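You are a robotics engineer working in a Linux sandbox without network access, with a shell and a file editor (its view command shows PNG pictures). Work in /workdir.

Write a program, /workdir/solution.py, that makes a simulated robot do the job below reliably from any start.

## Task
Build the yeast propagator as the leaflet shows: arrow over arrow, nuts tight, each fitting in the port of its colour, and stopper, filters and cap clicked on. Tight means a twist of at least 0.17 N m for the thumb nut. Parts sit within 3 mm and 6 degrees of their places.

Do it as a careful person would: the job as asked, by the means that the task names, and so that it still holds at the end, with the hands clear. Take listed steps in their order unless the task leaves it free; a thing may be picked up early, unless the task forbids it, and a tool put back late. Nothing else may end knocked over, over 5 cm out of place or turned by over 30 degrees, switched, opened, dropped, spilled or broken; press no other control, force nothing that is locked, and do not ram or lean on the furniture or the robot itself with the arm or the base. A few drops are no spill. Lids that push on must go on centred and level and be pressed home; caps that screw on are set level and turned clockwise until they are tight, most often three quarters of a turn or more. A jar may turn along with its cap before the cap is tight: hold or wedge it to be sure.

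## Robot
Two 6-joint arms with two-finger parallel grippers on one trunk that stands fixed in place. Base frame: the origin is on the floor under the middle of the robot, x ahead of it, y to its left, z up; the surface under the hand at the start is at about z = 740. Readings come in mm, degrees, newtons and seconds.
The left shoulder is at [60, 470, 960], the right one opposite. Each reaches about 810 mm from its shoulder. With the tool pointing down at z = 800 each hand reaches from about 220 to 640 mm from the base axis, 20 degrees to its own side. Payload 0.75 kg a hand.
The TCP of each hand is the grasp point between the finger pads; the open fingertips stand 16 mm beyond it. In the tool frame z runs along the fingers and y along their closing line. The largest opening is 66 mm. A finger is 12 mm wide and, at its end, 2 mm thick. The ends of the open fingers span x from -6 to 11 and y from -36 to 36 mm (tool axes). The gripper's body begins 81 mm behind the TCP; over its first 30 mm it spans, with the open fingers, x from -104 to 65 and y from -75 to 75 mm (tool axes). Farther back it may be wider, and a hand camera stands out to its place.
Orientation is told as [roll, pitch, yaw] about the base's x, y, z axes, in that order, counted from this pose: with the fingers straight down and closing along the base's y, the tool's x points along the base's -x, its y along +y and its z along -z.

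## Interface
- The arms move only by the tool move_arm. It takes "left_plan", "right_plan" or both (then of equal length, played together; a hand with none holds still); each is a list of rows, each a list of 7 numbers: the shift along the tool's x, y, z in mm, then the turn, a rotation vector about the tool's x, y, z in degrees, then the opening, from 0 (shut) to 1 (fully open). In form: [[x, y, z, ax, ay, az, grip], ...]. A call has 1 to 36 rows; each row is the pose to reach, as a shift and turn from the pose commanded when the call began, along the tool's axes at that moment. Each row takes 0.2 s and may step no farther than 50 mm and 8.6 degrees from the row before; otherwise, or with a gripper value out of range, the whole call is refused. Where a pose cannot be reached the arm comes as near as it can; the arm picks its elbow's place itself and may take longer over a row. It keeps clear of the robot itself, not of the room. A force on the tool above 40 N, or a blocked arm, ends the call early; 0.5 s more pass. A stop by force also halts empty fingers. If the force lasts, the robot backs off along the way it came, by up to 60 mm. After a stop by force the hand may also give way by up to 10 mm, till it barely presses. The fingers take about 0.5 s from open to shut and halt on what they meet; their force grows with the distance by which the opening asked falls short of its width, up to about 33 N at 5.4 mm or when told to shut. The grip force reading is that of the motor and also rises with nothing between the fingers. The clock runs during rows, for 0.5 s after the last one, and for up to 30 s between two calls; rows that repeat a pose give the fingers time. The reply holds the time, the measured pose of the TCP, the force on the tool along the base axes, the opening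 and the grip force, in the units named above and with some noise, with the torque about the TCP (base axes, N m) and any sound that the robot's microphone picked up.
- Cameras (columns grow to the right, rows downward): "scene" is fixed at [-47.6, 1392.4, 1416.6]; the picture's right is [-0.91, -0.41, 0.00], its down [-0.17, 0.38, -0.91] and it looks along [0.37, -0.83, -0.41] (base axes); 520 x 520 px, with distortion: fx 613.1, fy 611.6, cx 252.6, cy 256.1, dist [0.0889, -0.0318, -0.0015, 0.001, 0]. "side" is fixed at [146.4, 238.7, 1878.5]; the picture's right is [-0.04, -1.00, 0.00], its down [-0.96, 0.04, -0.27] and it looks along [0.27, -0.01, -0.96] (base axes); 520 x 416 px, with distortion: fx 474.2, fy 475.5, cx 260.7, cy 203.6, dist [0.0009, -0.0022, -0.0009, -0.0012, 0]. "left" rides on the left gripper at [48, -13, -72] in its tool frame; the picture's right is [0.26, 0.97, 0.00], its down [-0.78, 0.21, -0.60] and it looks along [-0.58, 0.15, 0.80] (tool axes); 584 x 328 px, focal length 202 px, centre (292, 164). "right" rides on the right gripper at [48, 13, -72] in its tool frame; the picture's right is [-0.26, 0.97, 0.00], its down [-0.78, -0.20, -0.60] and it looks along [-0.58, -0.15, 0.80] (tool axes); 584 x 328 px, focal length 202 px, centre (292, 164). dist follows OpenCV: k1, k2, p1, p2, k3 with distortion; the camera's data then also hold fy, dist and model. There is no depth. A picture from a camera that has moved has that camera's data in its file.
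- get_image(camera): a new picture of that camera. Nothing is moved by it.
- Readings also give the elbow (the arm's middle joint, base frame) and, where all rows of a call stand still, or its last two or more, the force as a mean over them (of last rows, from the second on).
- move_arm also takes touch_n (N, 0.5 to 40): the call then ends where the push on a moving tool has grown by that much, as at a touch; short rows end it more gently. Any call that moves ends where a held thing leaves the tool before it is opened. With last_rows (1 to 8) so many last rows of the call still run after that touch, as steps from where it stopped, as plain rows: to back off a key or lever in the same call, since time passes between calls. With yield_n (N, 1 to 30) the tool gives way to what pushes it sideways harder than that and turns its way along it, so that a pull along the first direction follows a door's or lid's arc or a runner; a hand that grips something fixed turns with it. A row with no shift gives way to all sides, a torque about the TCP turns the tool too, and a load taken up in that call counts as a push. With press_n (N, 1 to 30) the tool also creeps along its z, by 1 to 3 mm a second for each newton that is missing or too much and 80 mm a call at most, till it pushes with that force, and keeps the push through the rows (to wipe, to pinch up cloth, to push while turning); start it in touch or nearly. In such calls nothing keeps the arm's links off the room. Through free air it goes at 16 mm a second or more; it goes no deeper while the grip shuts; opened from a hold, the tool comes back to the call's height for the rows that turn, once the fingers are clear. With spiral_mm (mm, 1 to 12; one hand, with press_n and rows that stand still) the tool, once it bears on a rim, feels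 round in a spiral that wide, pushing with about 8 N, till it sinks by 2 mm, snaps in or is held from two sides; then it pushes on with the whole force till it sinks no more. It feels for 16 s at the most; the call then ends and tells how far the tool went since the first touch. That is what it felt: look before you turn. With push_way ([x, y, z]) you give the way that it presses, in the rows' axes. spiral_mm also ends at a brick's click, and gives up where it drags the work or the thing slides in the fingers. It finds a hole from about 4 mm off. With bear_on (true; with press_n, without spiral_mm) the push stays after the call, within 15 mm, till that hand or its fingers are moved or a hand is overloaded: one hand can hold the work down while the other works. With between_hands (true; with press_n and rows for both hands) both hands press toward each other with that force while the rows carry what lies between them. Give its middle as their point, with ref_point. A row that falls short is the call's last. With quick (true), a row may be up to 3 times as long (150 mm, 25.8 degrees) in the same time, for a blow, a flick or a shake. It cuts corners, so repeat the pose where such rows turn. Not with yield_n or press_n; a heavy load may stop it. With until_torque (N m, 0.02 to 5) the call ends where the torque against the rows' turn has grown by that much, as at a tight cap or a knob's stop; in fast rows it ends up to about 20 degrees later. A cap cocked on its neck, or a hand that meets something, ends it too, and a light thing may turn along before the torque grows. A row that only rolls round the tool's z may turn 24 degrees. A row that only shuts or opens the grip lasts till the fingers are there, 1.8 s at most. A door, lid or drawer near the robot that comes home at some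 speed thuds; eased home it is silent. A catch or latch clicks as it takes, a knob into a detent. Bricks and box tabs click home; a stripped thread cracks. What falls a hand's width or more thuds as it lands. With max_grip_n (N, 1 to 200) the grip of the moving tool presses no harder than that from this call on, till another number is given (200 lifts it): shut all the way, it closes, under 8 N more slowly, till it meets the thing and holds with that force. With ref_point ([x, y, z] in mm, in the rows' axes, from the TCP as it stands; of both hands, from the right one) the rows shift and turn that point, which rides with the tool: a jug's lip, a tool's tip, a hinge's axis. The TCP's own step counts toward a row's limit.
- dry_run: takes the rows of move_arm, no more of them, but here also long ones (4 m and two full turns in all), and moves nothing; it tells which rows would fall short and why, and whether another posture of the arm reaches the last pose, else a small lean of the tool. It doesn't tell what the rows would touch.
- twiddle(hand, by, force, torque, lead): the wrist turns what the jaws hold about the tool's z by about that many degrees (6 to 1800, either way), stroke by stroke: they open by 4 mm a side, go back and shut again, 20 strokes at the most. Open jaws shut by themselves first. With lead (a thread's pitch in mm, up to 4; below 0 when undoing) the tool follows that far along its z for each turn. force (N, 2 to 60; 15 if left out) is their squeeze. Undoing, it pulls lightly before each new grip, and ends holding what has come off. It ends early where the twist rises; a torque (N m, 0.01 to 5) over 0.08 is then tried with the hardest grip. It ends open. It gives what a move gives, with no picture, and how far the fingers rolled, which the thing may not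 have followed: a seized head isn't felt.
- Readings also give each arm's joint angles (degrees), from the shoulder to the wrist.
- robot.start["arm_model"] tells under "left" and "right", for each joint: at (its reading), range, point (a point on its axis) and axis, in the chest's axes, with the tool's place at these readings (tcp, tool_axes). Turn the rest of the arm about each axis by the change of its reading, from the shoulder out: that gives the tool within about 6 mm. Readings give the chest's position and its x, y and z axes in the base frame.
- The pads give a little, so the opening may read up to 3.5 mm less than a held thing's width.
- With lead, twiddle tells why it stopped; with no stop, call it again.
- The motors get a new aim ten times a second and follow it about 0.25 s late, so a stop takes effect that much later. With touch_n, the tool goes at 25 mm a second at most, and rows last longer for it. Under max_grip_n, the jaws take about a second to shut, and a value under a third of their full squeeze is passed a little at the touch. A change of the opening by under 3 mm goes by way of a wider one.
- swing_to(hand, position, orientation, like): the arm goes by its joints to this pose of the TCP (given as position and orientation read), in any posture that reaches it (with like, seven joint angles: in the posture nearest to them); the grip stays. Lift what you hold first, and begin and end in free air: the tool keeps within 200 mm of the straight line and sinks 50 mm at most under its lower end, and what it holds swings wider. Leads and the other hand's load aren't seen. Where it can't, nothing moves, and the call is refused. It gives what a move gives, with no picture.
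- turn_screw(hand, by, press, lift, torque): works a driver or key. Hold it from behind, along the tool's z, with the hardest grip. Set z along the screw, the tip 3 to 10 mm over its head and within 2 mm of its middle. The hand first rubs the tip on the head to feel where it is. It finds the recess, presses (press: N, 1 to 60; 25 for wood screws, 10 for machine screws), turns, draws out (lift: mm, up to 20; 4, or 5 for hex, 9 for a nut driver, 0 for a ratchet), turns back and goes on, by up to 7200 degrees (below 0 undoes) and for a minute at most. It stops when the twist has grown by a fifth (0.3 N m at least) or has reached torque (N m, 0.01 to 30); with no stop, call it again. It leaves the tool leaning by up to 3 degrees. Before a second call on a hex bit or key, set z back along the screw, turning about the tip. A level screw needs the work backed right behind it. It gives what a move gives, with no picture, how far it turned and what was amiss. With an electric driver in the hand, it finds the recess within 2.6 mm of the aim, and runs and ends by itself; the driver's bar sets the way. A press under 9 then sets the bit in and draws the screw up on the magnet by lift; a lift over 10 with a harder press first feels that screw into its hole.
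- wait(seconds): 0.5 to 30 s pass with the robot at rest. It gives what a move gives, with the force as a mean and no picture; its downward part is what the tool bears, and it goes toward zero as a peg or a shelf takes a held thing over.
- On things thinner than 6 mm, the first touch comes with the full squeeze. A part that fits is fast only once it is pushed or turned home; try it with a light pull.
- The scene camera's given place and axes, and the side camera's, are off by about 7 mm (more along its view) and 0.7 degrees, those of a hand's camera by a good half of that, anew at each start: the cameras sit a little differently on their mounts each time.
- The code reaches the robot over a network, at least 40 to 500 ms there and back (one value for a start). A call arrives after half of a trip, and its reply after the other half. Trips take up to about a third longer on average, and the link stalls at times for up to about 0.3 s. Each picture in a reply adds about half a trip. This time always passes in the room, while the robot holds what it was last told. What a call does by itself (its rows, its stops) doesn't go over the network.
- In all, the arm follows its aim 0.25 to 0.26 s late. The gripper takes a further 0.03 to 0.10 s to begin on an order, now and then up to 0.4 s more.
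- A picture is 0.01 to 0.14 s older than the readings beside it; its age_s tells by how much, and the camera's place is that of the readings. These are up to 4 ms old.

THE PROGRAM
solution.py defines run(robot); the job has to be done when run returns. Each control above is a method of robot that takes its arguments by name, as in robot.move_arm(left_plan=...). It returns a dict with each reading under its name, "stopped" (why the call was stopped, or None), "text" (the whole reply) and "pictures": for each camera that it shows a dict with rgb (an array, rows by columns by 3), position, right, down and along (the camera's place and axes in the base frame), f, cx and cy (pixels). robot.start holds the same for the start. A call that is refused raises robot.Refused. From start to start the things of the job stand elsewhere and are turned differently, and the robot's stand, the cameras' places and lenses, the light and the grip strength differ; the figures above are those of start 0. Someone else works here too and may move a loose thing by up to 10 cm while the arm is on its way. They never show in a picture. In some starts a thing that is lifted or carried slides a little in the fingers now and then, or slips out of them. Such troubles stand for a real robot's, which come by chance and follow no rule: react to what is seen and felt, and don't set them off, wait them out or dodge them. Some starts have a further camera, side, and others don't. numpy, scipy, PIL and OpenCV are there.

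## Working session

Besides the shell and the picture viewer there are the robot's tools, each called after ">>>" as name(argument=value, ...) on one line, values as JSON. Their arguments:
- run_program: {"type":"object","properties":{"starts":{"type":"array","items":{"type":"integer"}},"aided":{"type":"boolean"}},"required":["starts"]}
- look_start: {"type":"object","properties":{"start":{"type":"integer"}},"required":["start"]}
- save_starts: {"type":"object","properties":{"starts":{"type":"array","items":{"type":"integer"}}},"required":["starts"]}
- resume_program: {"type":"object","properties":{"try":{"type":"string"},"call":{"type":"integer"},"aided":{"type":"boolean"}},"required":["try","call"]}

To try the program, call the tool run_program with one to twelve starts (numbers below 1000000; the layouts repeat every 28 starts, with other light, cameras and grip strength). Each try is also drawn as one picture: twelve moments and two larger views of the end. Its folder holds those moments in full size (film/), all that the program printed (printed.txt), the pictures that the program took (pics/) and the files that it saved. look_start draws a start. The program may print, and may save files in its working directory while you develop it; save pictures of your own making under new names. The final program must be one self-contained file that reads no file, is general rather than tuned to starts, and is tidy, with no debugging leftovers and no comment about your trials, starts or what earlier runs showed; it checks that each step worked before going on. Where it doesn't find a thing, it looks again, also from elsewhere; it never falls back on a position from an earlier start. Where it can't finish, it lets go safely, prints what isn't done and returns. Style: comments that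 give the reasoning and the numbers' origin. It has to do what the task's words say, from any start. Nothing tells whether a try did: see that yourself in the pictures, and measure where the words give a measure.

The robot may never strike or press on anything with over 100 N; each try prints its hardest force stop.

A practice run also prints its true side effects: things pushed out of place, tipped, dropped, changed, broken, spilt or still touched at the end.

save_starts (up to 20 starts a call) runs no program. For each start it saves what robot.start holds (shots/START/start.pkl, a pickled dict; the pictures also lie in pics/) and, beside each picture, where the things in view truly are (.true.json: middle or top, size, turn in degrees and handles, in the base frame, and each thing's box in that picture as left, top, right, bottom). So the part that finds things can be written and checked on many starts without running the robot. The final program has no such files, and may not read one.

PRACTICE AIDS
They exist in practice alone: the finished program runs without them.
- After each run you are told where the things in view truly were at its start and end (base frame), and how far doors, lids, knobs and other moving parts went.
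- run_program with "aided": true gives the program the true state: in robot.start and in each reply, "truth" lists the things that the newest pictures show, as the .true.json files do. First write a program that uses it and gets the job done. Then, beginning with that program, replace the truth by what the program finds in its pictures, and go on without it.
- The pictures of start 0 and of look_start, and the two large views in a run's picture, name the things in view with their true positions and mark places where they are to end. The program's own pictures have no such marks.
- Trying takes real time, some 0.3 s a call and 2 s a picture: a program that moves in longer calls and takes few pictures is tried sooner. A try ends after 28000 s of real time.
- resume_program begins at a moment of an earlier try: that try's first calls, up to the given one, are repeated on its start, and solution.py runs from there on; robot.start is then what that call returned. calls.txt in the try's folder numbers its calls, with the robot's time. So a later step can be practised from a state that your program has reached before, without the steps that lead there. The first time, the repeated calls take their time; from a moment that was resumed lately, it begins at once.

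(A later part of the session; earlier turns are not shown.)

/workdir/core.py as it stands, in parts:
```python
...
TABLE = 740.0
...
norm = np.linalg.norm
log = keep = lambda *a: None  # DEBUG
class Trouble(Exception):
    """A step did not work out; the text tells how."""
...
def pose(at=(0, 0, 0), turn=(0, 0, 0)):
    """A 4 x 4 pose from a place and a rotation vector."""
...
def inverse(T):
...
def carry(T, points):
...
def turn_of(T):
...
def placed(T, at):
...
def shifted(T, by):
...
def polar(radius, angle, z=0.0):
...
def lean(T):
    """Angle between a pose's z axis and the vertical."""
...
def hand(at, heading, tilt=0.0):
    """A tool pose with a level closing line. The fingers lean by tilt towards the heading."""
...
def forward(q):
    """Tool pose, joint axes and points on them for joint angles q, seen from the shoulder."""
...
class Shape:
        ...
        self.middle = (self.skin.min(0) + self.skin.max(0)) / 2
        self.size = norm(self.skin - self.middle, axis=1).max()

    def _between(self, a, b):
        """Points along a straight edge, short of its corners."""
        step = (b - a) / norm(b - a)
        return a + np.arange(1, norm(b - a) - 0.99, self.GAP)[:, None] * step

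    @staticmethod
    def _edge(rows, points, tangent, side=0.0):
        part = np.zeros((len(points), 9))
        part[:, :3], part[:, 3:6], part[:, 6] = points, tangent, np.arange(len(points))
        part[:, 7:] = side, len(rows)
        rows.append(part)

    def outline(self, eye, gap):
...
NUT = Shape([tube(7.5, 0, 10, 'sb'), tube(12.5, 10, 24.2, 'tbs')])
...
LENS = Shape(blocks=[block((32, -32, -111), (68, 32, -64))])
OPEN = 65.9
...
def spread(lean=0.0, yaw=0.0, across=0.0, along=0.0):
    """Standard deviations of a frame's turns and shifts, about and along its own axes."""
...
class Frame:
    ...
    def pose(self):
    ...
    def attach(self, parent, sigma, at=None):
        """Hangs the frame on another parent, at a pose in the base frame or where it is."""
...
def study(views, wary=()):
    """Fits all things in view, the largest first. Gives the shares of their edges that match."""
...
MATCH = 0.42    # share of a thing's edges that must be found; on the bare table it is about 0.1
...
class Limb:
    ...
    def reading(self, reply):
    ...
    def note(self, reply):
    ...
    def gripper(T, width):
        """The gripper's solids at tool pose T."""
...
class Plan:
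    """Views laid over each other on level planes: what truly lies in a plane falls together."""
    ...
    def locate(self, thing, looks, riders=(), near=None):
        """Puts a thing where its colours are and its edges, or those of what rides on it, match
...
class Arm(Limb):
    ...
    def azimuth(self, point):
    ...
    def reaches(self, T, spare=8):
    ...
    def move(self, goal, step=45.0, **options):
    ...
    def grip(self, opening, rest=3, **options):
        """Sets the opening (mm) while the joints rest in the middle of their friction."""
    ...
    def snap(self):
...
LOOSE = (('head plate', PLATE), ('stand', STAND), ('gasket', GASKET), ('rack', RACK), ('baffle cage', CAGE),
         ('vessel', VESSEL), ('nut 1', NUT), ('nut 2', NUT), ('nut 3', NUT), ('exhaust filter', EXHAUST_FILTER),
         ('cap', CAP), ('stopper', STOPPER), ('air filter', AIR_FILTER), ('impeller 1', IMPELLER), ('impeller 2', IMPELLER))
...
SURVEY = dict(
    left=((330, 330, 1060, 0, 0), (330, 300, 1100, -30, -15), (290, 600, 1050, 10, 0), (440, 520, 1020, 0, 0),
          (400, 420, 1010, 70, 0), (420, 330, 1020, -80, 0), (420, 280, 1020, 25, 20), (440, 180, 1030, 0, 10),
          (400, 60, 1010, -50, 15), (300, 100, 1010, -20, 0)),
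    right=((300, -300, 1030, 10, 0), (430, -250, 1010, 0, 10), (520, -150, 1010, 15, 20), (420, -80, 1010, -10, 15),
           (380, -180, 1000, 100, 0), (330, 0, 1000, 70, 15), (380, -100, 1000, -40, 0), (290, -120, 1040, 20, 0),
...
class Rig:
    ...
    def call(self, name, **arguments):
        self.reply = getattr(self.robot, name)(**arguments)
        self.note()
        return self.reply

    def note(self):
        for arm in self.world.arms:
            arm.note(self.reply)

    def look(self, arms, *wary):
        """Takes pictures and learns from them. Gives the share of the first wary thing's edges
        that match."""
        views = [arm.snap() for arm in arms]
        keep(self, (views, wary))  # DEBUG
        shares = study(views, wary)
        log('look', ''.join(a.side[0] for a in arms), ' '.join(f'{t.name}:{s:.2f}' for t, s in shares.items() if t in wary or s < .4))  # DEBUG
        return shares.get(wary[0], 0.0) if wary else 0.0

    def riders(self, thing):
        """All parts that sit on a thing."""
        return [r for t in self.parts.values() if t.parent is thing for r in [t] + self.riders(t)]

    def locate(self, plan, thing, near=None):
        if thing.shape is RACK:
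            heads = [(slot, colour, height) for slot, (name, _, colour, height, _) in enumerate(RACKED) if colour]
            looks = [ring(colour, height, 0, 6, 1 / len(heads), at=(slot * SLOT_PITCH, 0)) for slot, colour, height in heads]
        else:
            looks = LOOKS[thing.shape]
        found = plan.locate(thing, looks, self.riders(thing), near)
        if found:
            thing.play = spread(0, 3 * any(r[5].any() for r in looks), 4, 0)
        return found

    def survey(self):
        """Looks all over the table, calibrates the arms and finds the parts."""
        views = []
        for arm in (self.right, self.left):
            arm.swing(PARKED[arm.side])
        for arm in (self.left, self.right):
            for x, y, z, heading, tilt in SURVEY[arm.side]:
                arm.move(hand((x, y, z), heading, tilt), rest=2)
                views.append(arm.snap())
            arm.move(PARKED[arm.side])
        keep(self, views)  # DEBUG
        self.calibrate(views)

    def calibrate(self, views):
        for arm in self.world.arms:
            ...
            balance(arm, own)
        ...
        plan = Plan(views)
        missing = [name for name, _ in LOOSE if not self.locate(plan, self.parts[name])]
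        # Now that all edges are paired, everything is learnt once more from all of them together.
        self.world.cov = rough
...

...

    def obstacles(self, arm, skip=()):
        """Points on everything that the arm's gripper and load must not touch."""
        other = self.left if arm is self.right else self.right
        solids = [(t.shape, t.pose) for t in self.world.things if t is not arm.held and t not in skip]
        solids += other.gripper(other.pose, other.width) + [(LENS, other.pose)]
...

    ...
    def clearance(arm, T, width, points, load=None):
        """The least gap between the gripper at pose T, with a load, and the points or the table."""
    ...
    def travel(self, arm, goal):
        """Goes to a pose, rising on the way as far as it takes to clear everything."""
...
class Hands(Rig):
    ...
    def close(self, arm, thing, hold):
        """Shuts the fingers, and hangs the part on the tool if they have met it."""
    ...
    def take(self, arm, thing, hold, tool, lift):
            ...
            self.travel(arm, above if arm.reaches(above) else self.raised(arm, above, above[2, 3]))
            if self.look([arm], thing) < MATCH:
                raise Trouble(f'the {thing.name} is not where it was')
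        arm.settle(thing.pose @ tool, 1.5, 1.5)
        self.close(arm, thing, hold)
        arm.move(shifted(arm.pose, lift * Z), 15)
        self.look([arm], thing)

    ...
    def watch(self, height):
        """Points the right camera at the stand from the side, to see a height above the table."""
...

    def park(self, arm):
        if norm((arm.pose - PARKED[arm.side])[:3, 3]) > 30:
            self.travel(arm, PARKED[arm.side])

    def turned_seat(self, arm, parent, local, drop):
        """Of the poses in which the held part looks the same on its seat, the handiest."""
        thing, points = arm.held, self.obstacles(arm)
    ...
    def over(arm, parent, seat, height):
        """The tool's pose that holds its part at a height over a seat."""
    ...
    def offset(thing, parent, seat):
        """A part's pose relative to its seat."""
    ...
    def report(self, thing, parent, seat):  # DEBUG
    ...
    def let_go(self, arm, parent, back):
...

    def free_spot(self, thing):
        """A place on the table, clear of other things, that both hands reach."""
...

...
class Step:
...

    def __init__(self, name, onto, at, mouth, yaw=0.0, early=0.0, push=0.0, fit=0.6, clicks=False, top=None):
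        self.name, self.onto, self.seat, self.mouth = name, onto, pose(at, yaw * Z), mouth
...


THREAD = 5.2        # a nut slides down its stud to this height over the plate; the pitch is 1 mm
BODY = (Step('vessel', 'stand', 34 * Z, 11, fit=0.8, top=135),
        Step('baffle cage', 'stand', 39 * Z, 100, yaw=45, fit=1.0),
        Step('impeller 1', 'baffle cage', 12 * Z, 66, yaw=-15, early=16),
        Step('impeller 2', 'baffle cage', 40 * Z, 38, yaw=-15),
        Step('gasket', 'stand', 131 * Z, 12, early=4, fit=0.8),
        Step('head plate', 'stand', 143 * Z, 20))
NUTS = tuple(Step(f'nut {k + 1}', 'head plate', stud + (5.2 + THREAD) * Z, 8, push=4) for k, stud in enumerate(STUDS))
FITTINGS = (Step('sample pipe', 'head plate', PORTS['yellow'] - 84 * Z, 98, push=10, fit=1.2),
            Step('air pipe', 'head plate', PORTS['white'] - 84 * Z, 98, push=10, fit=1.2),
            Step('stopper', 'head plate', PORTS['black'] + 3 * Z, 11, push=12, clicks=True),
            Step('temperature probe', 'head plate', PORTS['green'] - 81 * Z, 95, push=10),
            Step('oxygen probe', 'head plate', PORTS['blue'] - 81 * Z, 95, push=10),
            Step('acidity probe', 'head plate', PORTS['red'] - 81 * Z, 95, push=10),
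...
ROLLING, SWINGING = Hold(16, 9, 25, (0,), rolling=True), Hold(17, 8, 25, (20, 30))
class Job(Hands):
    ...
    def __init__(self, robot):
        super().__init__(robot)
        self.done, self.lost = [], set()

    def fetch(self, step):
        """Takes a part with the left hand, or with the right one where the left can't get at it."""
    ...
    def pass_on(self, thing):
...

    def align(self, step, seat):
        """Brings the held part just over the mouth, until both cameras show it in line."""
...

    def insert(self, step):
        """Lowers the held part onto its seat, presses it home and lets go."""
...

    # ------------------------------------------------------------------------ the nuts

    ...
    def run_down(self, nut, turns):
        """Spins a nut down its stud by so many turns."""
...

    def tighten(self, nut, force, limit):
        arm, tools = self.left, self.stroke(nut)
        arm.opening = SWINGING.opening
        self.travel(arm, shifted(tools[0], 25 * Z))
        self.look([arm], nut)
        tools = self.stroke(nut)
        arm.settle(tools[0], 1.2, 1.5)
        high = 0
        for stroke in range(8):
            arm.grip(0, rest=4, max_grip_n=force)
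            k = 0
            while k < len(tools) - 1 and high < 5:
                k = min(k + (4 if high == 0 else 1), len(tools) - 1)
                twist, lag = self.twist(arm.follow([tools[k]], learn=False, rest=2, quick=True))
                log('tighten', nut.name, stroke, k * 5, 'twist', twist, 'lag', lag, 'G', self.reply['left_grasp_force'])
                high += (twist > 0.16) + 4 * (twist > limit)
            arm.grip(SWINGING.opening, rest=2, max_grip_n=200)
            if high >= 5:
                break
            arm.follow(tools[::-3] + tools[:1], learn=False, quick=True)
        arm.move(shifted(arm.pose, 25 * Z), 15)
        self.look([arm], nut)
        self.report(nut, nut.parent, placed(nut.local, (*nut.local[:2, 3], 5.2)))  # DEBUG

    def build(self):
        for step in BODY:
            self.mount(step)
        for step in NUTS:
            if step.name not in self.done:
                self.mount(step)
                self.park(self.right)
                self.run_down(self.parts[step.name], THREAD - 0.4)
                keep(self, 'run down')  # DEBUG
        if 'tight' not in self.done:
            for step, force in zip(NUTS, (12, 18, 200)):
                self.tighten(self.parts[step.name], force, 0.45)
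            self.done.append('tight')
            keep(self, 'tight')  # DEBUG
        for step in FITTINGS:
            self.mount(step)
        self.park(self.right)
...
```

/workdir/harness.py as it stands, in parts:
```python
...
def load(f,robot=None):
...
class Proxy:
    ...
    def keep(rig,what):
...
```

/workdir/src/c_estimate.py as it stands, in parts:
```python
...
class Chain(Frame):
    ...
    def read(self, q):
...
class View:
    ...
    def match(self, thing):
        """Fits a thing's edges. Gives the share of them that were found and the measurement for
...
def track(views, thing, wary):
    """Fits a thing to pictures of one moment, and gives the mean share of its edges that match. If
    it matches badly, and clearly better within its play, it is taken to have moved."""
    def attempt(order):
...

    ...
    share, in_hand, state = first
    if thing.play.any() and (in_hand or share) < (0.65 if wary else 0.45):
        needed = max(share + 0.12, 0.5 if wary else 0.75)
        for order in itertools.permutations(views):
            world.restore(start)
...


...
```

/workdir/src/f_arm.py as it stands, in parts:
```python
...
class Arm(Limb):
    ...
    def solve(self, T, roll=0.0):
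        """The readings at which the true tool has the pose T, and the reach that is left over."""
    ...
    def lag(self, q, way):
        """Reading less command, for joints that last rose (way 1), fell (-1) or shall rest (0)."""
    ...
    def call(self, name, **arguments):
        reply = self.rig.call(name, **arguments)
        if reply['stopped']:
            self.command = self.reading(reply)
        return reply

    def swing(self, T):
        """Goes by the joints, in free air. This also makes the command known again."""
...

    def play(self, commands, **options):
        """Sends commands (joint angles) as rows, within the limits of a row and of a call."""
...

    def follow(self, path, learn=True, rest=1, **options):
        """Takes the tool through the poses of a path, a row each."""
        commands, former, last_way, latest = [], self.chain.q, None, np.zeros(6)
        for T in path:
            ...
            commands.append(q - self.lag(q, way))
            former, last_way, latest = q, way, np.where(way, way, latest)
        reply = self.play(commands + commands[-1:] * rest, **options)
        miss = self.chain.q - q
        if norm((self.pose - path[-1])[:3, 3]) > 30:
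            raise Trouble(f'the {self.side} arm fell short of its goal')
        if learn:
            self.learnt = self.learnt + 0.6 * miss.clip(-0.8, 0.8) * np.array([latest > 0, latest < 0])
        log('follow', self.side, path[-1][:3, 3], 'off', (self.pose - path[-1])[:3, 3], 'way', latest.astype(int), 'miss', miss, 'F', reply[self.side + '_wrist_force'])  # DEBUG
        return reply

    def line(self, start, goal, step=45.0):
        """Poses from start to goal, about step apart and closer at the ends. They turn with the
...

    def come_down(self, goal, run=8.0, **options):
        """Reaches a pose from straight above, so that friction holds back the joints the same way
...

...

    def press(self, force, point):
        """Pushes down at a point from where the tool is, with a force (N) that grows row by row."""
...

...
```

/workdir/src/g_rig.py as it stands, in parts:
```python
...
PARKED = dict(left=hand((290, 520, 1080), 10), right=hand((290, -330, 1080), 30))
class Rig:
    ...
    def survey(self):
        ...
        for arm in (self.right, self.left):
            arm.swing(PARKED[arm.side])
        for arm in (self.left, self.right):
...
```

View /workdir/v/a.png

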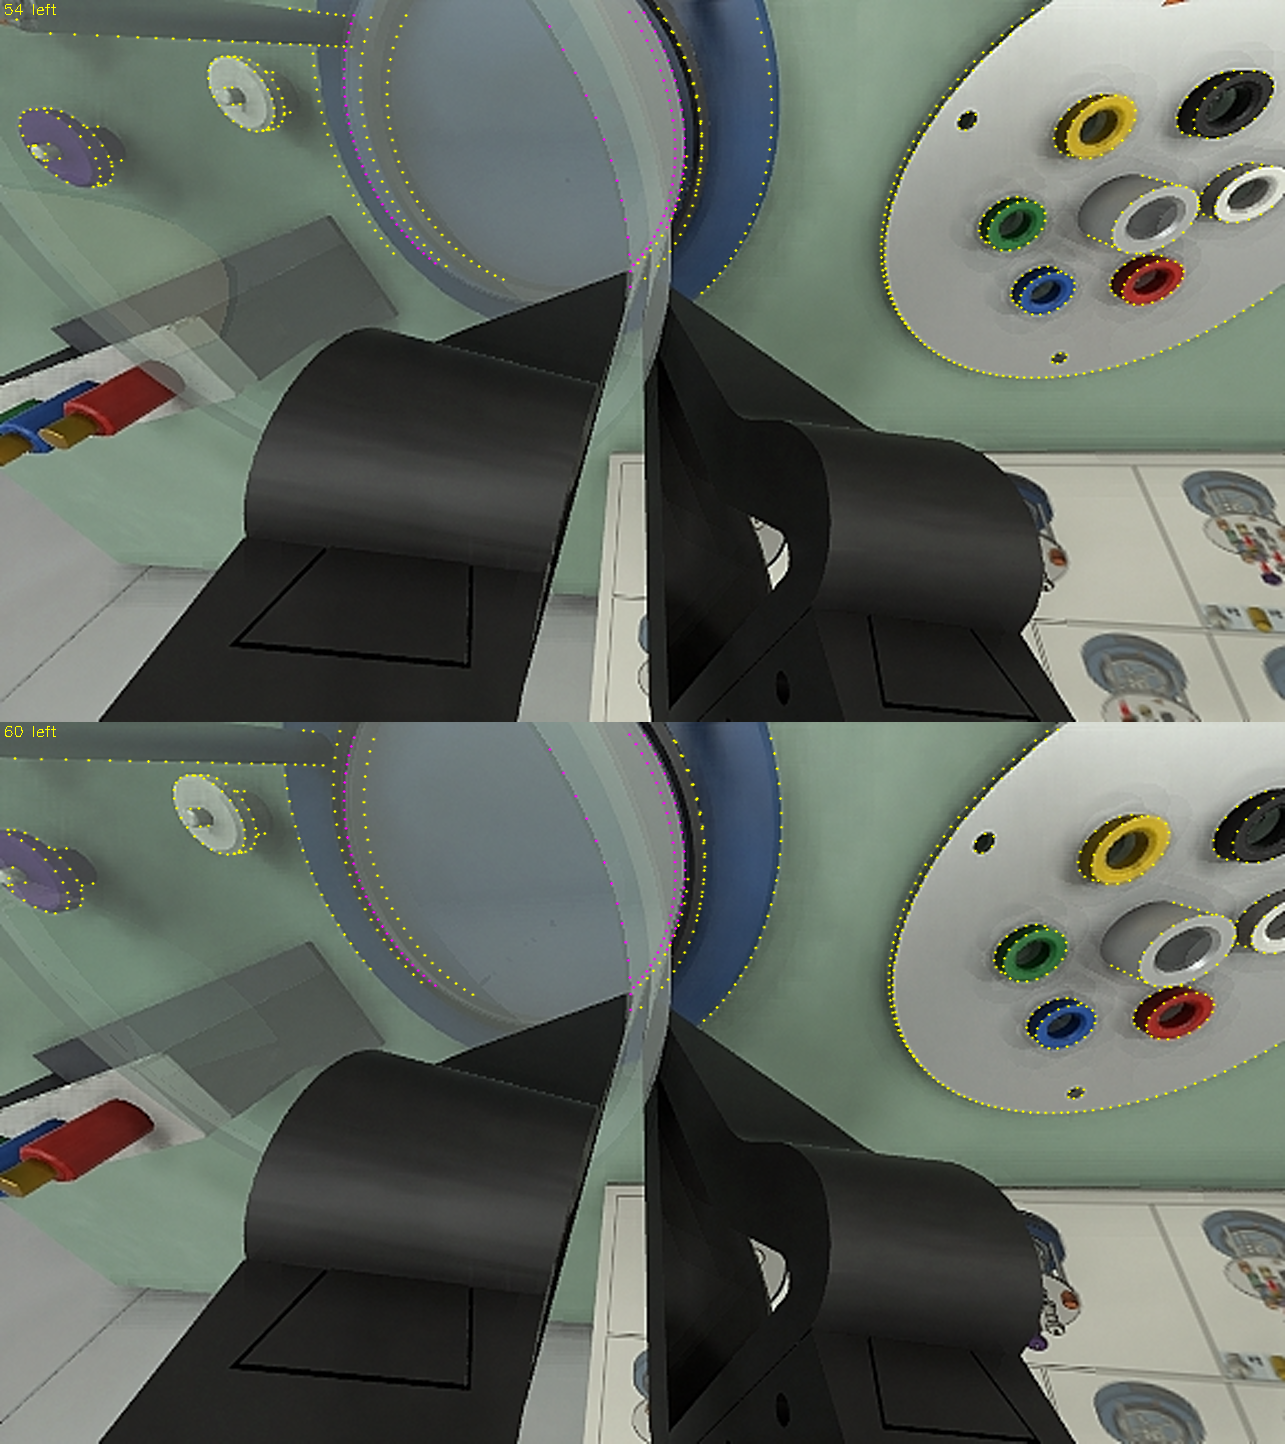

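```bash
cd /workdir && python show.py 021_start8 433,435,441,513 s=1.2
```

```text
(no output)
```

View /workdir/v/a.png

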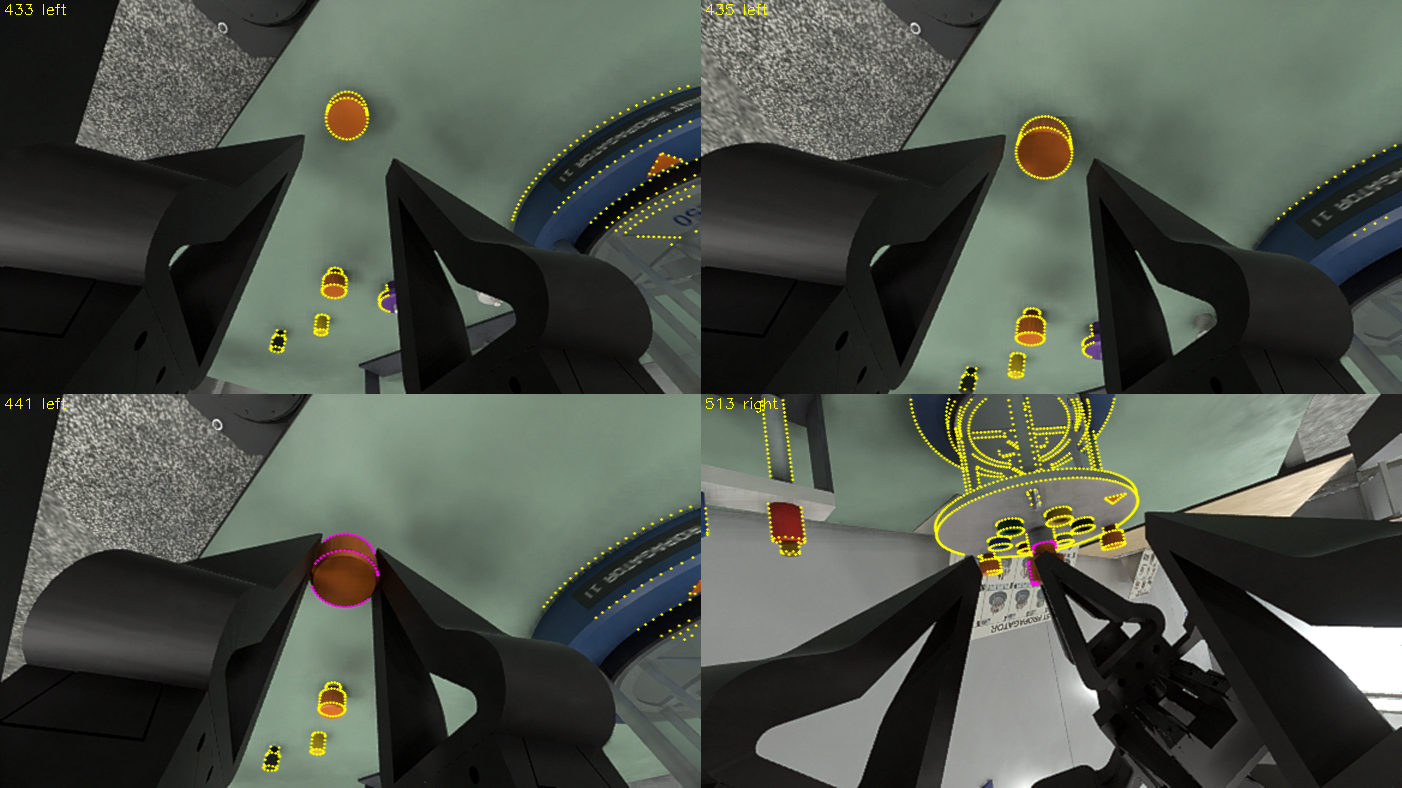

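```bash
cd /workdir && cp -r src src_old1 && python - <<'E'
import re
def sub(f,a,b,n=1):
    s=open(f).read(); assert s.count(a)>=1,(f,a); open(f,'w').write(s.replace(a,b,n))
f='src/c_estimate.py'
sub(f,'''    """Fits a thing to pictures of one moment, and gives the mean share of its edges that match. If
    it matches badly, and clearly better within its play, it is taken to have moved."""''','''    """Fits a thing to pictures of one moment, and gives the mean share of its edges that match. If
    one is wary of it, and it matches clearly better elsewhere within its play, it has moved."""''')
sub(f,'''    if thing.play.any() and (in_hand or share) < (0.65 if wary else 0.45):
        needed = max(share + 0.12, 0.5 if wary else 0.75)
''','''    if wary and (in_hand or share) < 0.65:
        needed = max(share + 0.12, 0.5)
''')
f='src/f_arm.py'
s=open(f).read()
a=s.index('    def swing(self, T):'); b=s.index('    def play(self')
s=s[:a]+'''    def learn(self, q, runs, rate):
        """Learns the lag of the joints that have just run some way, from how they miss q."""
        miss = self.chain.q - q
        miss *= rate / max(1, abs(miss).max())
        self.learnt = self.learnt + miss * np.array([runs > 0.6, runs < -0.6])

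    def hop(self, q, rate=0.0):
        """Goes by the joints to the readings q, which ends twice as precisely as rows do. A joint
        with less than its friction to go would jump too far, so it is left resting."""
        runs = q - self.chain.q
        self.command = shifted(forward(q - self.lag(q, np.sign(runs) * (abs(runs) > 0.25)))[0], self.shoulder)
        angles = Rotation.from_matrix((self.command @ DOWN)[:3, :3]).as_euler('xyz', degrees=True)
        self.call('swing_to', hand=self.side, position=self.command[:3, 3].tolist(), orientation=angles.tolist(),
                  like=(np.insert(q, 2, 0) * self.signs).tolist())
        self.learn(q, runs, rate)

'''+s[b:]
a=s.index('    def come_down(self'); b=s.index('    def press(self')
s=s[:a]+'''    def come_down(self, goal):
        """Reaches a pose from 15 mm above it. Every joint gets a run-up, so that all of them slide
        to the end with a known lag. Waist and forearm turn against each other, to stay in line."""
        q = self.solve(goal)[0]
        runs = q - self.solve(shifted(goal, 15 * Z))[0]
        way = np.where(runs < 0, -1, 1)
        way[0] = -way[3] * np.sign(q[4])
        self.hop(q - way * np.maximum(abs(runs), (0.8, 0.9, 0.9, 2, 2, 2)), 0.3)
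        self.hop(q, 0.65)
        log('down', self.side, 'off', (self.pose - goal)[:3, 3], turn_of(self.pose @ inverse(goal)), 'F', self.rig.reply[self.side + '_wrist_force'])  # DEBUG

    def settle(self, goal, across, along):
        """Comes down to a pose until the tool is there to within so many mm."""
        for leeway in (1, 1, 1.3, 1.6, 2):
            self.come_down(goal)
            off = (self.pose - goal)[:3, 3]
            if norm(off[:2]) < across * leeway and abs(off[2]) < along * leeway:
                return
        raise Trouble(f'the {self.side} hand does not get to its place')

'''+s[b:]
open(f,'w').write(s)
sub(f,'''        if reply['stopped']:
            self.command = self.reading(reply)
        return reply
''','''        if reply['stopped']:
            self.command = self.reading(reply)
            raise Trouble(f"the {self.side} arm was stopped: {reply['stopped']}")
        return reply
''')
sub(f,'''            if reply['stopped']:
                raise Trouble(f"the {self.side} arm was stopped: {reply['stopped']}")
        return reply

    def follow''','''        return reply

    def follow''')
sub(f,'''        commands, former, last_way, latest = [], self.chain.q, None, np.zeros(6)''','''        commands, former, last_way, runs = [], self.chain.q, None, np.zeros(6)''')
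sub(f,'''            former, last_way, latest = q, way, np.where(way, way, latest)
''','''            runs = np.where(runs * way < 0, 0, runs) + q - former
            former, last_way = q, way
''')
sub(f,'''        miss = self.chain.q - q
        if norm((self.pose''','''        if norm((self.pose''')
sub(f,'''        if learn:
            self.learnt = self.learnt + 0.6 * miss.clip(-0.8, 0.8) * np.array([latest > 0, latest < 0])
''','''        self.learn(q, runs, 0.25 * learn)
''')
sub(f,"'way', latest.astype(int), 'miss', miss, 'F'","'way', np.sign(runs).astype(int), 'miss', self.chain.q - q, 'F'")
f='src/g_rig.py'
sub(f,"arm.swing(PARKED[arm.side])","arm.hop(arm.solve(PARKED[arm.side])[0])")
E
grep -n "self.swing\|\.swing(" src/*.py; python - <<'E'
import pickle
cs=pickle.load(open('/workdir/runs/021_start8/calls.pkl','rb'))
for x in cs:
    if x[3].get('stopped'): print(x[0],x[3]['stopped'])
print(set(k for x in cs for k in x[3]))
E
grep -h TEXT runs/*/log.txt | cut -c6-200 | sort | uniq -c | sort -rn | head -20
```

```text
{'right_joint angles', 'right_mean force', 'real', 'stopped', "left joints allow a turn about the tool's z of", 'text', 'left_grasp_force', 't', 'left_elbow', 'right_position', 'left_mean force', 'taken', 'right_orientation', 'left_joint angles', 'chest axes', 'right_elbow', 'chest position', 'cpu', 'right_grip_width', 'left_grip_width', 'left_position', 'right_grasp_force', 'left_orientation', "right joints allow a turn about the tool's z of", 'left_wrist_torque', 'left_wrist_force', 'right_wrist_force', 'right_wrist_torque'}
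     12 TEXT move_arm left joints allow a turn about the tool's z of: [170.0, -170.0]
      8 TEXT move_arm right joints allow a turn about the tool's z of: [170.0, -170.0]
      8 TEXT move_arm left joints allow a turn about the tool's z of: [210.0, -130.0]
      4 TEXT twiddle fingers rolled: 360.0 | strokes: 3
      4 TEXT move_arm right joints allow a turn about the tool's z of: [80.0, -260.0]
      4 TEXT move_arm right joints allow a turn about the tool's z of: [230.0, -110.0]
      4 TEXT move_arm right joints allow a turn about the tool's z of: [180.0, -160.0]
      4 TEXT move_arm right joints allow a turn about the tool's z of: [150.0, -200.0]
      4 TEXT move_arm right joints allow a turn about the tool's z of: [150.0, -190.0]
      4 TEXT move_arm right joints allow a turn about the tool's z of: [140.0, -210.0]
      4 TEXT move_arm right joints allow a turn about the tool's z of: [130.0, -210.0]
      4 TEXT move_arm right joints allow a turn about the tool's z of: [110.0, -230.0]
      4 TEXT move_arm left joints allow a turn about the tool's z of: [250.0, -90.0]
      4 TEXT move_arm left joints allow a turn about the tool's z of: [240.0, -110.0]
      4 TEXT move_arm left joints allow a turn about the tool's z of: [200.0, -140.0]
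      4 TEXT move_arm left joints allow a turn about the tool's z of: [160.0, -180.0]
      4 TEXT move_arm left joints allow a turn about the tool's z of: [150.0, -190.0]
      4 TEXT move_arm left joints allow a turn about the tool's z of: [110.0, -230.0]
      1 TEXT twiddle fingers rolled: 360.0 | strokes: 6
      1 TEXT move_arm stopped in row 4 (left hand): the held thing left the tool; the commanded pose is now the measured one
```

```bash
cd /workdir && python - <<'E'
def sub(f,a,b,n=1):
    s=open(f).read(); assert s.count(a)>=1,(f,a); open(f,'w').write(s.replace(a,b,n))
f='src/f_arm.py'
sub(f,'''        """Comes down to a pose until the tool is there to within so many mm."""
        for leeway in (1, 1, 1.3, 1.6, 2):
            self.come_down(goal)
            off = (self.pose - goal)[:3, 3]
''','''        """Comes down to a pose until the tool, or the foot of its load, is there within so many mm."""
        point = self.held.local[:3, 3] if self.held else np.zeros(3)
        for leeway in (1, 1, 1.3, 1.6, 2, 2.5):
            self.come_down(goal)
            off = carry(self.pose, point) - carry(goal, point)
''')
f='src/g_rig.py'
sub(f,'''        keep(self, views)  # DEBUG
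        self.calibrate(views)
''','''        keep(self, views)  # DEBUG
        self.calibrate(views)
''')
sub(f,'''        missing = [name for name, _ in LOOSE if not self.locate(plan, self.parts[name])]
''','''        for name, _ in LOOSE:
            self.locate(plan, self.parts[name])
''')
sub(f,'''        self.note()
        return missing
''','''        self.note()

    def lose(self, thing):
        """Strikes a thing off the known ones. Its pose remains as the place to search round."""
        gone = [thing] + self.riders(thing)
        self.world.things = [t for t in self.world.things if t not in gone]
        thing.attach(None, spread())

    def scan(self, arm, poses):
        """Takes pictures from the poses, or from as far above them as it takes to keep clear."""
        views, points = [], self.obstacles(arm)
        self.park(self.other(arm))
        for T in poses:
            options = (self.raised(arm, T, height) for height in np.arange(T[2, 3], 1250, 30))
            free = (T for T in options if arm.reaches(T) and self.clearance(arm, T, OPEN, points, arm.held) > 35)
            for T in itertools.islice(free, 1):
                self.travel(arm, T)
                views.append(arm.snap())
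                study(views[-1:])
        return views

    def search(self, thing):
        """Looks for a lost thing round its last place, and then all over the table."""
        last = thing.pose[:3, 3]
        arm = self.left if last[1] > 120 else self.right
        headings = arm.azimuth(last) + np.array([-60, 0, 60])
        views = self.scan(arm, [hand(last * (1, 1, 0) - polar(50, h, -1000), h) for h in headings])
        keep(self, views)  # DEBUG
        found = self.locate(Plan(views), thing, last)
        self.note()
        if not found:
            for arm in self.both:
                views += self.scan(arm, [hand(p[:3], *p[3:]) for p in SURVEY[arm.side]])
            keep(self, views)  # DEBUG
            found = self.locate(Plan(views), thing)
            self.note()
        if not found:
            raise Trouble(f'the {thing.name} is nowhere to be seen')
''')
sub(f,'''    def obstacles(self, arm, skip=()):
        """Points on everything that the arm's gripper and load must not touch."""
        other = self.left if arm is self.right else self.right
''','''    def other(self, arm):
        return self.left if arm is self.right else self.right

    def obstacles(self, arm, skip=()):
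        """Points on everything that the arm's gripper and load must not touch."""
        other = self.other(arm)
''')
sub(f,'''    @staticmethod
    def raised(''','''    def park(self, arm):
        if norm((arm.pose - PARKED[arm.side])[:3, 3]) > 30:
            self.travel(arm, PARKED[arm.side])

    @staticmethod
    def raised(''')
f='src/h_hands.py'
sub(f,'''    def park(self, arm):
        if norm((arm.pose - PARKED[arm.side])[:3, 3]) > 30:
            self.travel(arm, PARKED[arm.side])

''','')
sub(f,'''            if self.look([arm], thing) < MATCH:
                raise Trouble(f'the {thing.name} is not where it was')
        arm.settle(thing.pose @ tool, 1.5, 1.5)
        self.close(arm, thing, hold)
''','''            if self.look([arm], thing) < MATCH:
                self.lose(thing.parent or thing)
                raise Trouble(f'the {thing.name} is not where it was')
        arm.settle(thing.pose @ tool, 1.2, 1.2)
        self.close(arm, thing, hold)
''')
sub(f,'''    def free_spot(self''','''    def recover(self):
        """After a trouble: notes what has slipped, and lifts the hands straight up out of the way."""
        for arm in self.both:
            self.call('wait', seconds=0.5)
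            if arm.held and arm.width < arm.firm - 4:
                self.lose(arm.held)
                arm.held = None
            if not arm.held and not arm.opening:
                arm.grip(min(arm.width + 12, OPEN))
            start = arm.pose
            if start[2, 3] < 1030:
                arm.follow([self.raised(arm, start, start[2, 3] + h) for h in range(5, 130, 15)], learn=False)

    def persist(self, action, *arguments):
        """Does an action, and after a trouble goes on from the state that it has left."""
        for tries_left in (4, 3, 2, 1, 0):
            try:
                return action(*arguments)
            except (Trouble, self.robot.Refused) as trouble:
                log('TROUBLE', repr(trouble))  # DEBUG
                if not tries_left:
                    raise
                print(f'{trouble}; trying again')
                self.recover()

    def free_spot(self''')
f='src/i_job.py'
s=open(f).read()
a=s.index('    def align(self'); b=s.index('    # ------------------------------------------------------------------------ the nuts')
s=s[:a]+'''    def check_both(self, thing, parent):
        """Has both cameras measure the held part against the one that it goes onto."""
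        if self.look(self.both, thing, parent, self.stand) < MATCH:
            raise Trouble(f'the {thing.name} does not show in the fingers')

    def enter(self, step, seat):
        """Brings the held part just over the mouth and dips it in. The arm stops within about half a
        millimetre, so a part may land on the rim; then it is lifted and tried a little aside."""
        arm, thing, parent = self.left, self.parts[step.name], self.parts[step.onto]
        self.travel(arm, self.over(arm, parent, seat, step.mouth + 25))
        self.watch(max(150, (parent.pose @ seat)[2, 3] + step.mouth + 10 - TABLE))
        self.check_both(thing, parent)
        for touches in range(8):
            aim = shifted(seat, polar(0.7 * (touches > 1), 137 * touches))
            arm.come_down(self.over(arm, parent, aim, step.mouth + 6))
            self.check_both(thing, parent)
            self.report(thing, parent, seat)  # DEBUG
            arm.settle(self.over(arm, parent, aim, step.mouth + 3), step.fit, 1.5)
            self.report(thing, parent, seat)  # DEBUG
            arm.hop(arm.solve(self.over(arm, parent, aim, step.mouth - 6))[0])
            self.report(thing, parent, seat)  # DEBUG
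            if self.offset(thing, parent, seat)[2, 3] < step.mouth - 2.5:
                return
            log('RIM', thing.name, self.reply['left_wrist_force'])  # DEBUG
        raise Trouble(f'the {thing.name} does not enter')

    def insert(self, step):
        """Lowers the held part onto its seat, presses it home and lets go."""
        arm, thing, parent = self.left, self.parts[step.name], self.parts[step.onto]
        seat = self.turned_seat(arm, parent, shifted(step.seat, step.early * Z), step.drop)
        seat = shifted(seat, -step.early * Z)
        self.enter(step, seat)
        arm.move(self.over(arm, parent, seat, step.early or -2), 8, learn=False)
        self.report(thing, parent, seat)  # DEBUG
        for force in (step.push, 1.6 * step.push, 2.3 * step.push) if step.push else ():
            clicked = 'click' in arm.press(force, thing.pose[:3, 3])['text']
            self.report(thing, parent, seat)  # DEBUG
            if clicked or thing.shape is NUT:
                break
        self.look(self.both, thing)  # DEBUG
        self.report(thing, parent, seat)  # DEBUG
        self.let_go(arm, parent, 40)
        thing.attach(parent, spread(0.5, 2, 1, 1.5), parent.pose @ seat)
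        thing.play = spread(2, 3, 2, 5)
        share = self.look(self.both, thing)
        self.report(thing, parent, seat)  # DEBUG
        off = self.offset(thing, parent, seat)
        if share < MATCH or norm(off[:3, 3]) > 3 or lean(off) > 4:
            log('DOUBT', thing.name)  # DEBUG
        thing.play = spread(1, 0, 1, 1)
        self.done.append(step.name)

    def mount(self, step):
        """Gets a part onto its seat, from wherever it is now."""
        thing = self.parts[step.name]
        for _ in range(8):
            lost = [t for t in (self.stand, thing.parent, thing) if isinstance(t, Thing) and t not in self.world.things]
            if step.name in self.done:
                return
            if lost:
                self.search(lost[0])
            elif thing is self.left.held:
                self.insert(step)
            elif thing is self.right.held:
                self.pass_on(thing)
            else:
                self.fetch(step)
            keep(self, step.name)  # DEBUG
        raise Trouble(f'the {thing.name} does not get to the left hand')

'''+s[b:]
s=s.replace("self.done, self.lost = [], set()","self.done = []")
s=s.replace("stud + (5.2 + THREAD) * Z, 8, push=4)","stud + (5.2 + THREAD) * Z, 6, push=4)")
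s=s.replace("fit=0.6, clicks","fit=0.5, clicks").replace("fit=0.8","fit=0.7").replace("push=10, fit=1.2","push=10, fit=1.0")
a=s.index('    def tighten(self')
s=s[:a]+'''    def tighten(self, nut, force, limit):
        arm, tools = self.left, self.stroke(nut)
        arm.opening = SWINGING.opening
        self.travel(arm, shifted(tools[0], 25 * Z))
        self.look([arm], nut)
        tools = self.stroke(nut)
        arm.settle(tools[0], 1.2, 1.5)
        high = 0
        for stroke in range(8):
            arm.grip(0, rest=4, max_grip_n=force)
            k = 0
            while k < len(tools) - 1 and high < 7:
                k = min(k + (3 if high == 0 else 1), len(tools) - 1)
                twist, lag = self.twist(arm.follow([tools[k]], learn=False, rest=2, quick=True))
                log('tighten', nut.name, stroke, k * 5, 'twist', twist, 'lag', lag, 'G', self.reply['left_grasp_force'], 'T', self.reply['left_wrist_torque'])  # DEBUG
                high += (twist > 0.16) + 6 * (twist > limit)
            arm.grip(SWINGING.opening, rest=2, max_grip_n=200)
            if high >= 7:
                break
            arm.follow(tools[::-3] + tools[:1], learn=False, quick=True)
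        arm.move(shifted(arm.pose, 25 * Z), 15)
        self.look([arm], nut)
        self.report(nut, nut.parent, placed(nut.local, (*nut.local[:2, 3], 5.2)))  # DEBUG

    def build(self):
        for step in BODY:
            self.persist(self.mount, step)
        hidden = [self.parts[step.name] for step in BODY[1:4]]
        self.world.things = [t for t in self.world.things if t not in hidden]
        for step in NUTS:
            if step.name not in self.done:
                self.persist(self.mount, step)
                self.park(self.right)
                self.run_down(self.parts[step.name], THREAD - 0.4)
                keep(self, 'run down')  # DEBUG
        if 'tight' not in self.done:
            for step, force in zip(NUTS[::-1], (12, 18, 200)):
                self.tighten(self.parts[step.name], force, 0.45)
                keep(self, 'one tight')  # DEBUG
            self.done.append('tight')
            keep(self, 'tight')  # DEBUG
        for step in FITTINGS:
            self.persist(self.mount, step)
        self.park(self.right)
        self.park(self.left)
'''
open(f,'w').write(s)
E
sed -i "s/extra=\[l for l in o.get('text','').split('\\\\n') if l and not l.startswith(('t:',/extra=[l for l in o.get('text','').split('\\\\n') if l and not l.startswith(('t:',/" harness.py
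python build.py && cat > solution.py <<'E'
import sys; sys.path.insert(0,'/workdir')
import harness, exp4
def run(robot): harness.run(robot,exp4.main,('021_start8',509))
E
python -m pyflakes core.py 2>/dev/null | head
```

```text
(no output)
```

>>> resume_program(try="021_start8", call=509)

```text
start 8: the program ran to its end; ended at 861 s after 19 calls; force stops 0; side effects: yp nut0 is still touched; picture: runs/028_start8/film.png
truly, at the start (base frame, mm): propagator stand middle [522.0, 145.0, 821.0], turned -92.0 degrees; culture vessel middle [370.0, 364.0, 792.0], turned -90.0 degrees; baffle cage middle [335.0, -11.0, 782.0], turned -93.0 degrees; impeller middle [316.0, -123.0, 754.0], turned -90.0 degrees; impeller middle [295.0, -259.0, 754.0], turned -87.0 degrees; vessel gasket middle [354.0, 573.0, 746.0], turned -105.0 degrees; head plate middle [559.0, 429.0, 754.0], turned -92.0 degrees; acidity probe middle [648.0, -17.0, 820.0], turned -93.0 degrees; oxygen probe middle [646.0, -63.0, 820.0], turned -93.0 degrees; temperature probe middle [643.0, -109.0, 820.0], turned -93.0 degrees; air pipe middle [641.0, -155.0, 815.0], turned -93.0 degrees; sample pipe middle [639.0, -201.0, 815.0], turned -93.0 degrees; exhaust condenser middle [636.0, -247.0, 867.0], turned -93.0 degrees; thumb nut middle [402.0, -111.0, 752.0], turned -4.0 degrees; thumb nut middle [401.0, -212.0, 752.0], turned -27.0 degrees; thumb nut middle [385.0, -272.0, 752.0], turned 18.0 degrees
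truly, at the end (base frame, mm): propagator stand middle [522.0, 145.0, 821.0], turned -92.0 degrees; culture vessel middle [522.0, 144.0, 826.0], turned -89.0 degrees; baffle cage middle [523.0, 144.0, 821.0], turned -91.0 degrees; impeller middle [523.0, 144.0, 805.0], turned -31.0 degrees; impeller middle [523.0, 144.0, 833.0], turned -31.0 degrees; vessel gasket middle [523.0, 145.0, 877.0], turned -166.0 degrees; head plate middle [522.0, 144.0, 897.0], turned -92.0 degrees; acidity probe middle [648.0, -17.0, 820.0], turned -93.0 degrees; oxygen probe middle [646.0, -63.0, 820.0], turned -93.0 degrees; temperature probe middle [643.0, -109.0, 820.0], turned -93.0 degrees; air pipe middle [641.0, -155.0, 815.0], turned -93.0 degrees; sample pipe middle [639.0, -201.0, 815.0], turned -93.0 degrees; exhaust condenser middle [636.0, -247.0, 867.0], turned -93.0 degrees; thumb nut middle [468.0, 103.0, 1179.0], turned 15.0 degrees; thumb nut middle [605.0, 143.0, 902.0], turned 119.0 degrees; thumb nut middle [476.0, 215.0, 902.0], turned 154.0 degrees
it found no way there; nothing moved; trying again
the left arm fell short of its goal; trying again
the left arm fell short of its goal; trying again
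the left arm fell short of its goal; trying again
ble(f'the {arm.side} arm finds no free way')
core.Trouble: the left arm finds no free way
```

```bash
cd /workdir && M=1 ./lg 028 | cut -c1-220 | head -50
```

```text
 509 seat nut 3 .07
 509 travel left 902.83 20 21
 510 l off [.57 1.3 -1.8] way [1 -1 1 1 -1 -1] miss [-.03 .08 .24 .52 -.23 -.51] F [5.0 -5.8 -.5]
 510 watch 160
 510 travel right 0 20 26
 511 r off [.63 -.46 1.49] way [1 1 -1 1 -1 -1] miss [-.02 -.16 .04 -.34 -.12 .29] F [-3.5 -3.2 .7]
 513 look lr head plate:0.9 stand:0.6 nut 3:0.69 cap:0.11
 514 REFUSED swing_to it found no way there; nothing moved
 515 TROUBLE Refused('it found no way there; nothing moved')
 517 l off [5.87 3.06 19.55] way [-1 1 -1 -1 1 1] miss [1.01 .91 -5.12 -1.26 3.87 .93] F [-5.7 6.2 -4.8]
 519 r off [-.14 -1.53 -.81] way [-1 -1 -1 -1 1 1] miss [-.04 -.11 .15 -.27 .27 .02] F [-.4 .1 -2.7]
 519 seat nut 3 .19
 519 travel left 1190.88 13 3
 520 TEXT move_arm left hand out of reach, approached as far as the arm can: row 4 (row 4: the arm is stretched; short by 5.0 mm and .0 degrees)
 520 TROUBLE Trouble('the left arm fell short of its goal')
 522 seat nut 3 .19
 522 travel left 1190.88 14 3
 523 TEXT move_arm left hand out of reach, approached as far as the arm can: row 1 (row 1: the arm is stretched; short by 42.0 mm and 2.0 degrees)
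 523 TROUBLE Trouble('the left arm fell short of its goal')
 525 seat nut 3 .19
 525 travel left 1190.88 15 3
 526 TEXT move_arm left hand out of reach, approached as far as the arm can: row 1 (row 1: the arm is stretched; short by 47.0 mm and 2.0 degrees)
 526 TROUBLE Trouble('the left arm fell short of its goal')
 528 seat nut 3 .07
 528 travel left 1190.88 3 -1
 528 TROUBLE Trouble('the left arm finds no free way')
 528 Traceback (most recent call last):
 File "/workdir/harness.py", line 59, in run
 try: main(px,job)
 ~~~~^^^^^^^^
 File "/workdir/exp4.py", line 6, in main
 job.build()
 ~~~~~~~~~^^
 File "/workdir/core.py", line 1722, in build
 self.persist(self.mount, step)
 ~~~~~~~~~~~~^^^^^^^^^^^^^^^^^^
 File "/workdir/core.py", line 1478, in persist
 return action(*arguments)
 File "/workdir/core.py", line 1636, in mount
 self.insert(step)
 ~~~~~~~~~~~^^^^^^
 File "/workdir/core.py", line 1605, in insert
 self.enter(step, seat)
 ~~~~~~~~~~^^^^^^^^^^^^
 File "/workdir/core.py", line 1583, in enter
 self.travel(arm, self.over(arm, parent, seat, step.mouth + 25))
 ~~~~~~~~~~~^^^^^^^^^^^^^^^^^^^^^^^^^^^^^^^^^^^^^^^^^^^^^^^^^^^^
 File "/workdir/core.py", line 1279, in travel
 raise Trouble(f'the {arm.side} arm finds no free way')
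core.Trouble: the left arm finds no free way
```

```bash
cd /workdir && cat > exp8.py <<'E'
import core as c, numpy as np
from core import *
def main(robot,job):
    job.reply=robot.start; arm=job.left
    step=NUTS[2]
    thing, parent = job.parts[step.name], job.parts[step.onto]
    seat = job.turned_seat(arm, parent, step.seat, step.drop)
    job.park(job.right)
    job.travel(arm, job.over(arm, parent, seat, step.mouth + 60))
    def test(tag,hs):
        for h in hs:
            T=job.over(arm,parent,seat,step.mouth+h); t=job.reply['t']
            try: arm.hop(arm.solve(T)[0]); c.log('RES',tag,h,'ok',job.reply['t']-t)
            except robot.Refused as e:
                c.log('RES',tag,h,'refused'); arm.command=cmd; arm.move(T)
            cmd=arm.command
    globals()['cmd']=arm.command
    def test(tag,hs):
        for h in hs:
            T=job.over(arm,parent,seat,step.mouth+h); t=job.reply['t']; cmd=arm.command
            pts=np.vstack([carry(P,s.skin) for s,P in job.right.gripper(job.right.pose,66)+[(LENS,job.right.pose)]])
            gap=job.clearance(arm,T,arm.width,pts)
            try: arm.hop(arm.solve(T)[0]); c.log('RES',tag,h,'ok',job.reply['t']-t,'gap',gap)
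            except robot.Refused as e:
                c.log('RES',tag,h,'refused','gap',gap); arm.command=cmd; arm.move(T)
    test('parked',(45,30,20,12,6,3,20))
    job.watch(max(150, (parent.pose @ seat)[2, 3] + step.mouth + 10 - TABLE))
    test('watch',(30,15))
    for k in range(4):
        job.right.move(shifted(job.right.pose,polar(-20,job.right.azimuth(job.right.pose[:3,3]))))
        test('back%d'%(20*k+20),(25,15))
E
cat > solution.py <<'E'
import sys; sys.path.insert(0,'/workdir')
import harness, exp8
def run(robot): harness.run(robot,exp8.main,('021_start8',509))
E
```

```text
(no output)
```

>>> resume_program(try="021_start8", call=509)

```text
start 8: the program ran to its end; ended at 860 s after 23 calls; force stops 0; side effects: yp nut0 is still touched; yp nut0 does not stay where it was left; picture: runs/029_start8/film.png
truly, at the start (base frame, mm): propagator stand middle [522.0, 145.0, 821.0], turned -92.0 degrees; culture vessel middle [370.0, 364.0, 792.0], turned -90.0 degrees; baffle cage middle [335.0, -11.0, 782.0], turned -93.0 degrees; impeller middle [316.0, -123.0, 754.0], turned -90.0 degrees; impeller middle [295.0, -259.0, 754.0], turned -87.0 degrees; vessel gasket middle [354.0, 573.0, 746.0], turned -105.0 degrees; head plate middle [559.0, 429.0, 754.0], turned -92.0 degrees; acidity probe middle [648.0, -17.0, 820.0], turned -93.0 degrees; oxygen probe middle [646.0, -63.0, 820.0], turned -93.0 degrees; temperature probe middle [643.0, -109.0, 820.0], turned -93.0 degrees; air pipe middle [641.0, -155.0, 815.0], turned -93.0 degrees; sample pipe middle [639.0, -201.0, 815.0], turned -93.0 degrees; exhaust condenser middle [636.0, -247.0, 867.0], turned -93.0 degrees; thumb nut middle [402.0, -111.0, 752.0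], turned -4.0 degrees; thumb nut middle [401.0, -212.0, 752.0], turned -27.0 degrees; thumb nut middle [385.0, -272.0, 752.0], turned 18.0 degrees
truly, at the end (base frame, mm): propagator stand middle [522.0, 145.0, 821.0], turned -92.0 degrees; culture vessel middle [522.0, 144.0, 826.0], turned -89.0 degrees; baffle cage middle [523.0, 144.0, 821.0], turned -91.0 degrees; impeller middle [523.0, 144.0, 805.0], turned -31.0 degrees; impeller middle [523.0, 144.0, 833.0], turned -31.0 degrees; head plate middle [522.0, 144.0, 897.0], turned -92.0 degrees; acidity probe middle [648.0, -17.0, 820.0], turned -93.0 degrees; oxygen probe middle [646.0, -63.0, 820.0], turned -93.0 degrees; temperature probe middle [643.0, -109.0, 820.0], turned -93.0 degrees; air pipe middle [641.0, -155.0, 815.0], turned -93.0 degrees; sample pipe middle [639.0, -201.0, 815.0], turned -93.0 degrees; exhaust condenser middle [636.0, -247.0, 867.0], turned -93.0 degrees; thumb nut middle [473.0, 77.0, 927.0], turned 15.0 degrees; thumb nut middle [605.0, 143.0, 902.0], turned 119.0 degrees; thumb nut middle [476.0, 215.0, 902.0], turned 154.0 degrees; air filter middle [525.0, 2.0, 756.0], turned -64.0 degrees
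```

```bash
cd /workdir && ./lg 029 | grep -v ' [lr] off' | cut -c1-200 | head -50
```

```text
 509 seat nut 3 .07
 509 travel left 0 20 25
 511 RES parked 45 ok .9 gap 50.0
 512 RES parked 30 ok 1.0 gap 50.0
 513 RES parked 20 ok .8 gap 50.0
 514 RES parked 12 ok .9 gap 50.0
 515 RES parked 6 ok .9 gap 50.0
 516 RES parked 3 ok .9 gap 50.0
 517 RES parked 20 ok .9 gap 50.0
 517 watch 170
 517 travel right 0 20 31
 519 RES watch 30 ok .9 gap 24.97
 520 RES watch 15 ok .9 gap 27.39
 522 RES back20 25 ok .9 gap 34.25
 523 RES back20 15 ok .9 gap 36.62
 525 RES back40 25 ok .9 gap 49.81
 526 RES back40 15 ok .9 gap 50.0
 528 RES back60 25 ok .9 gap 50.0
 529 RES back60 15 ok .9 gap 50.0
 531 RES back80 25 ok .9 gap 50.0
 532 RES back80 15 ok .9 gap 50.0
 532 END t 859.7 real 21
```

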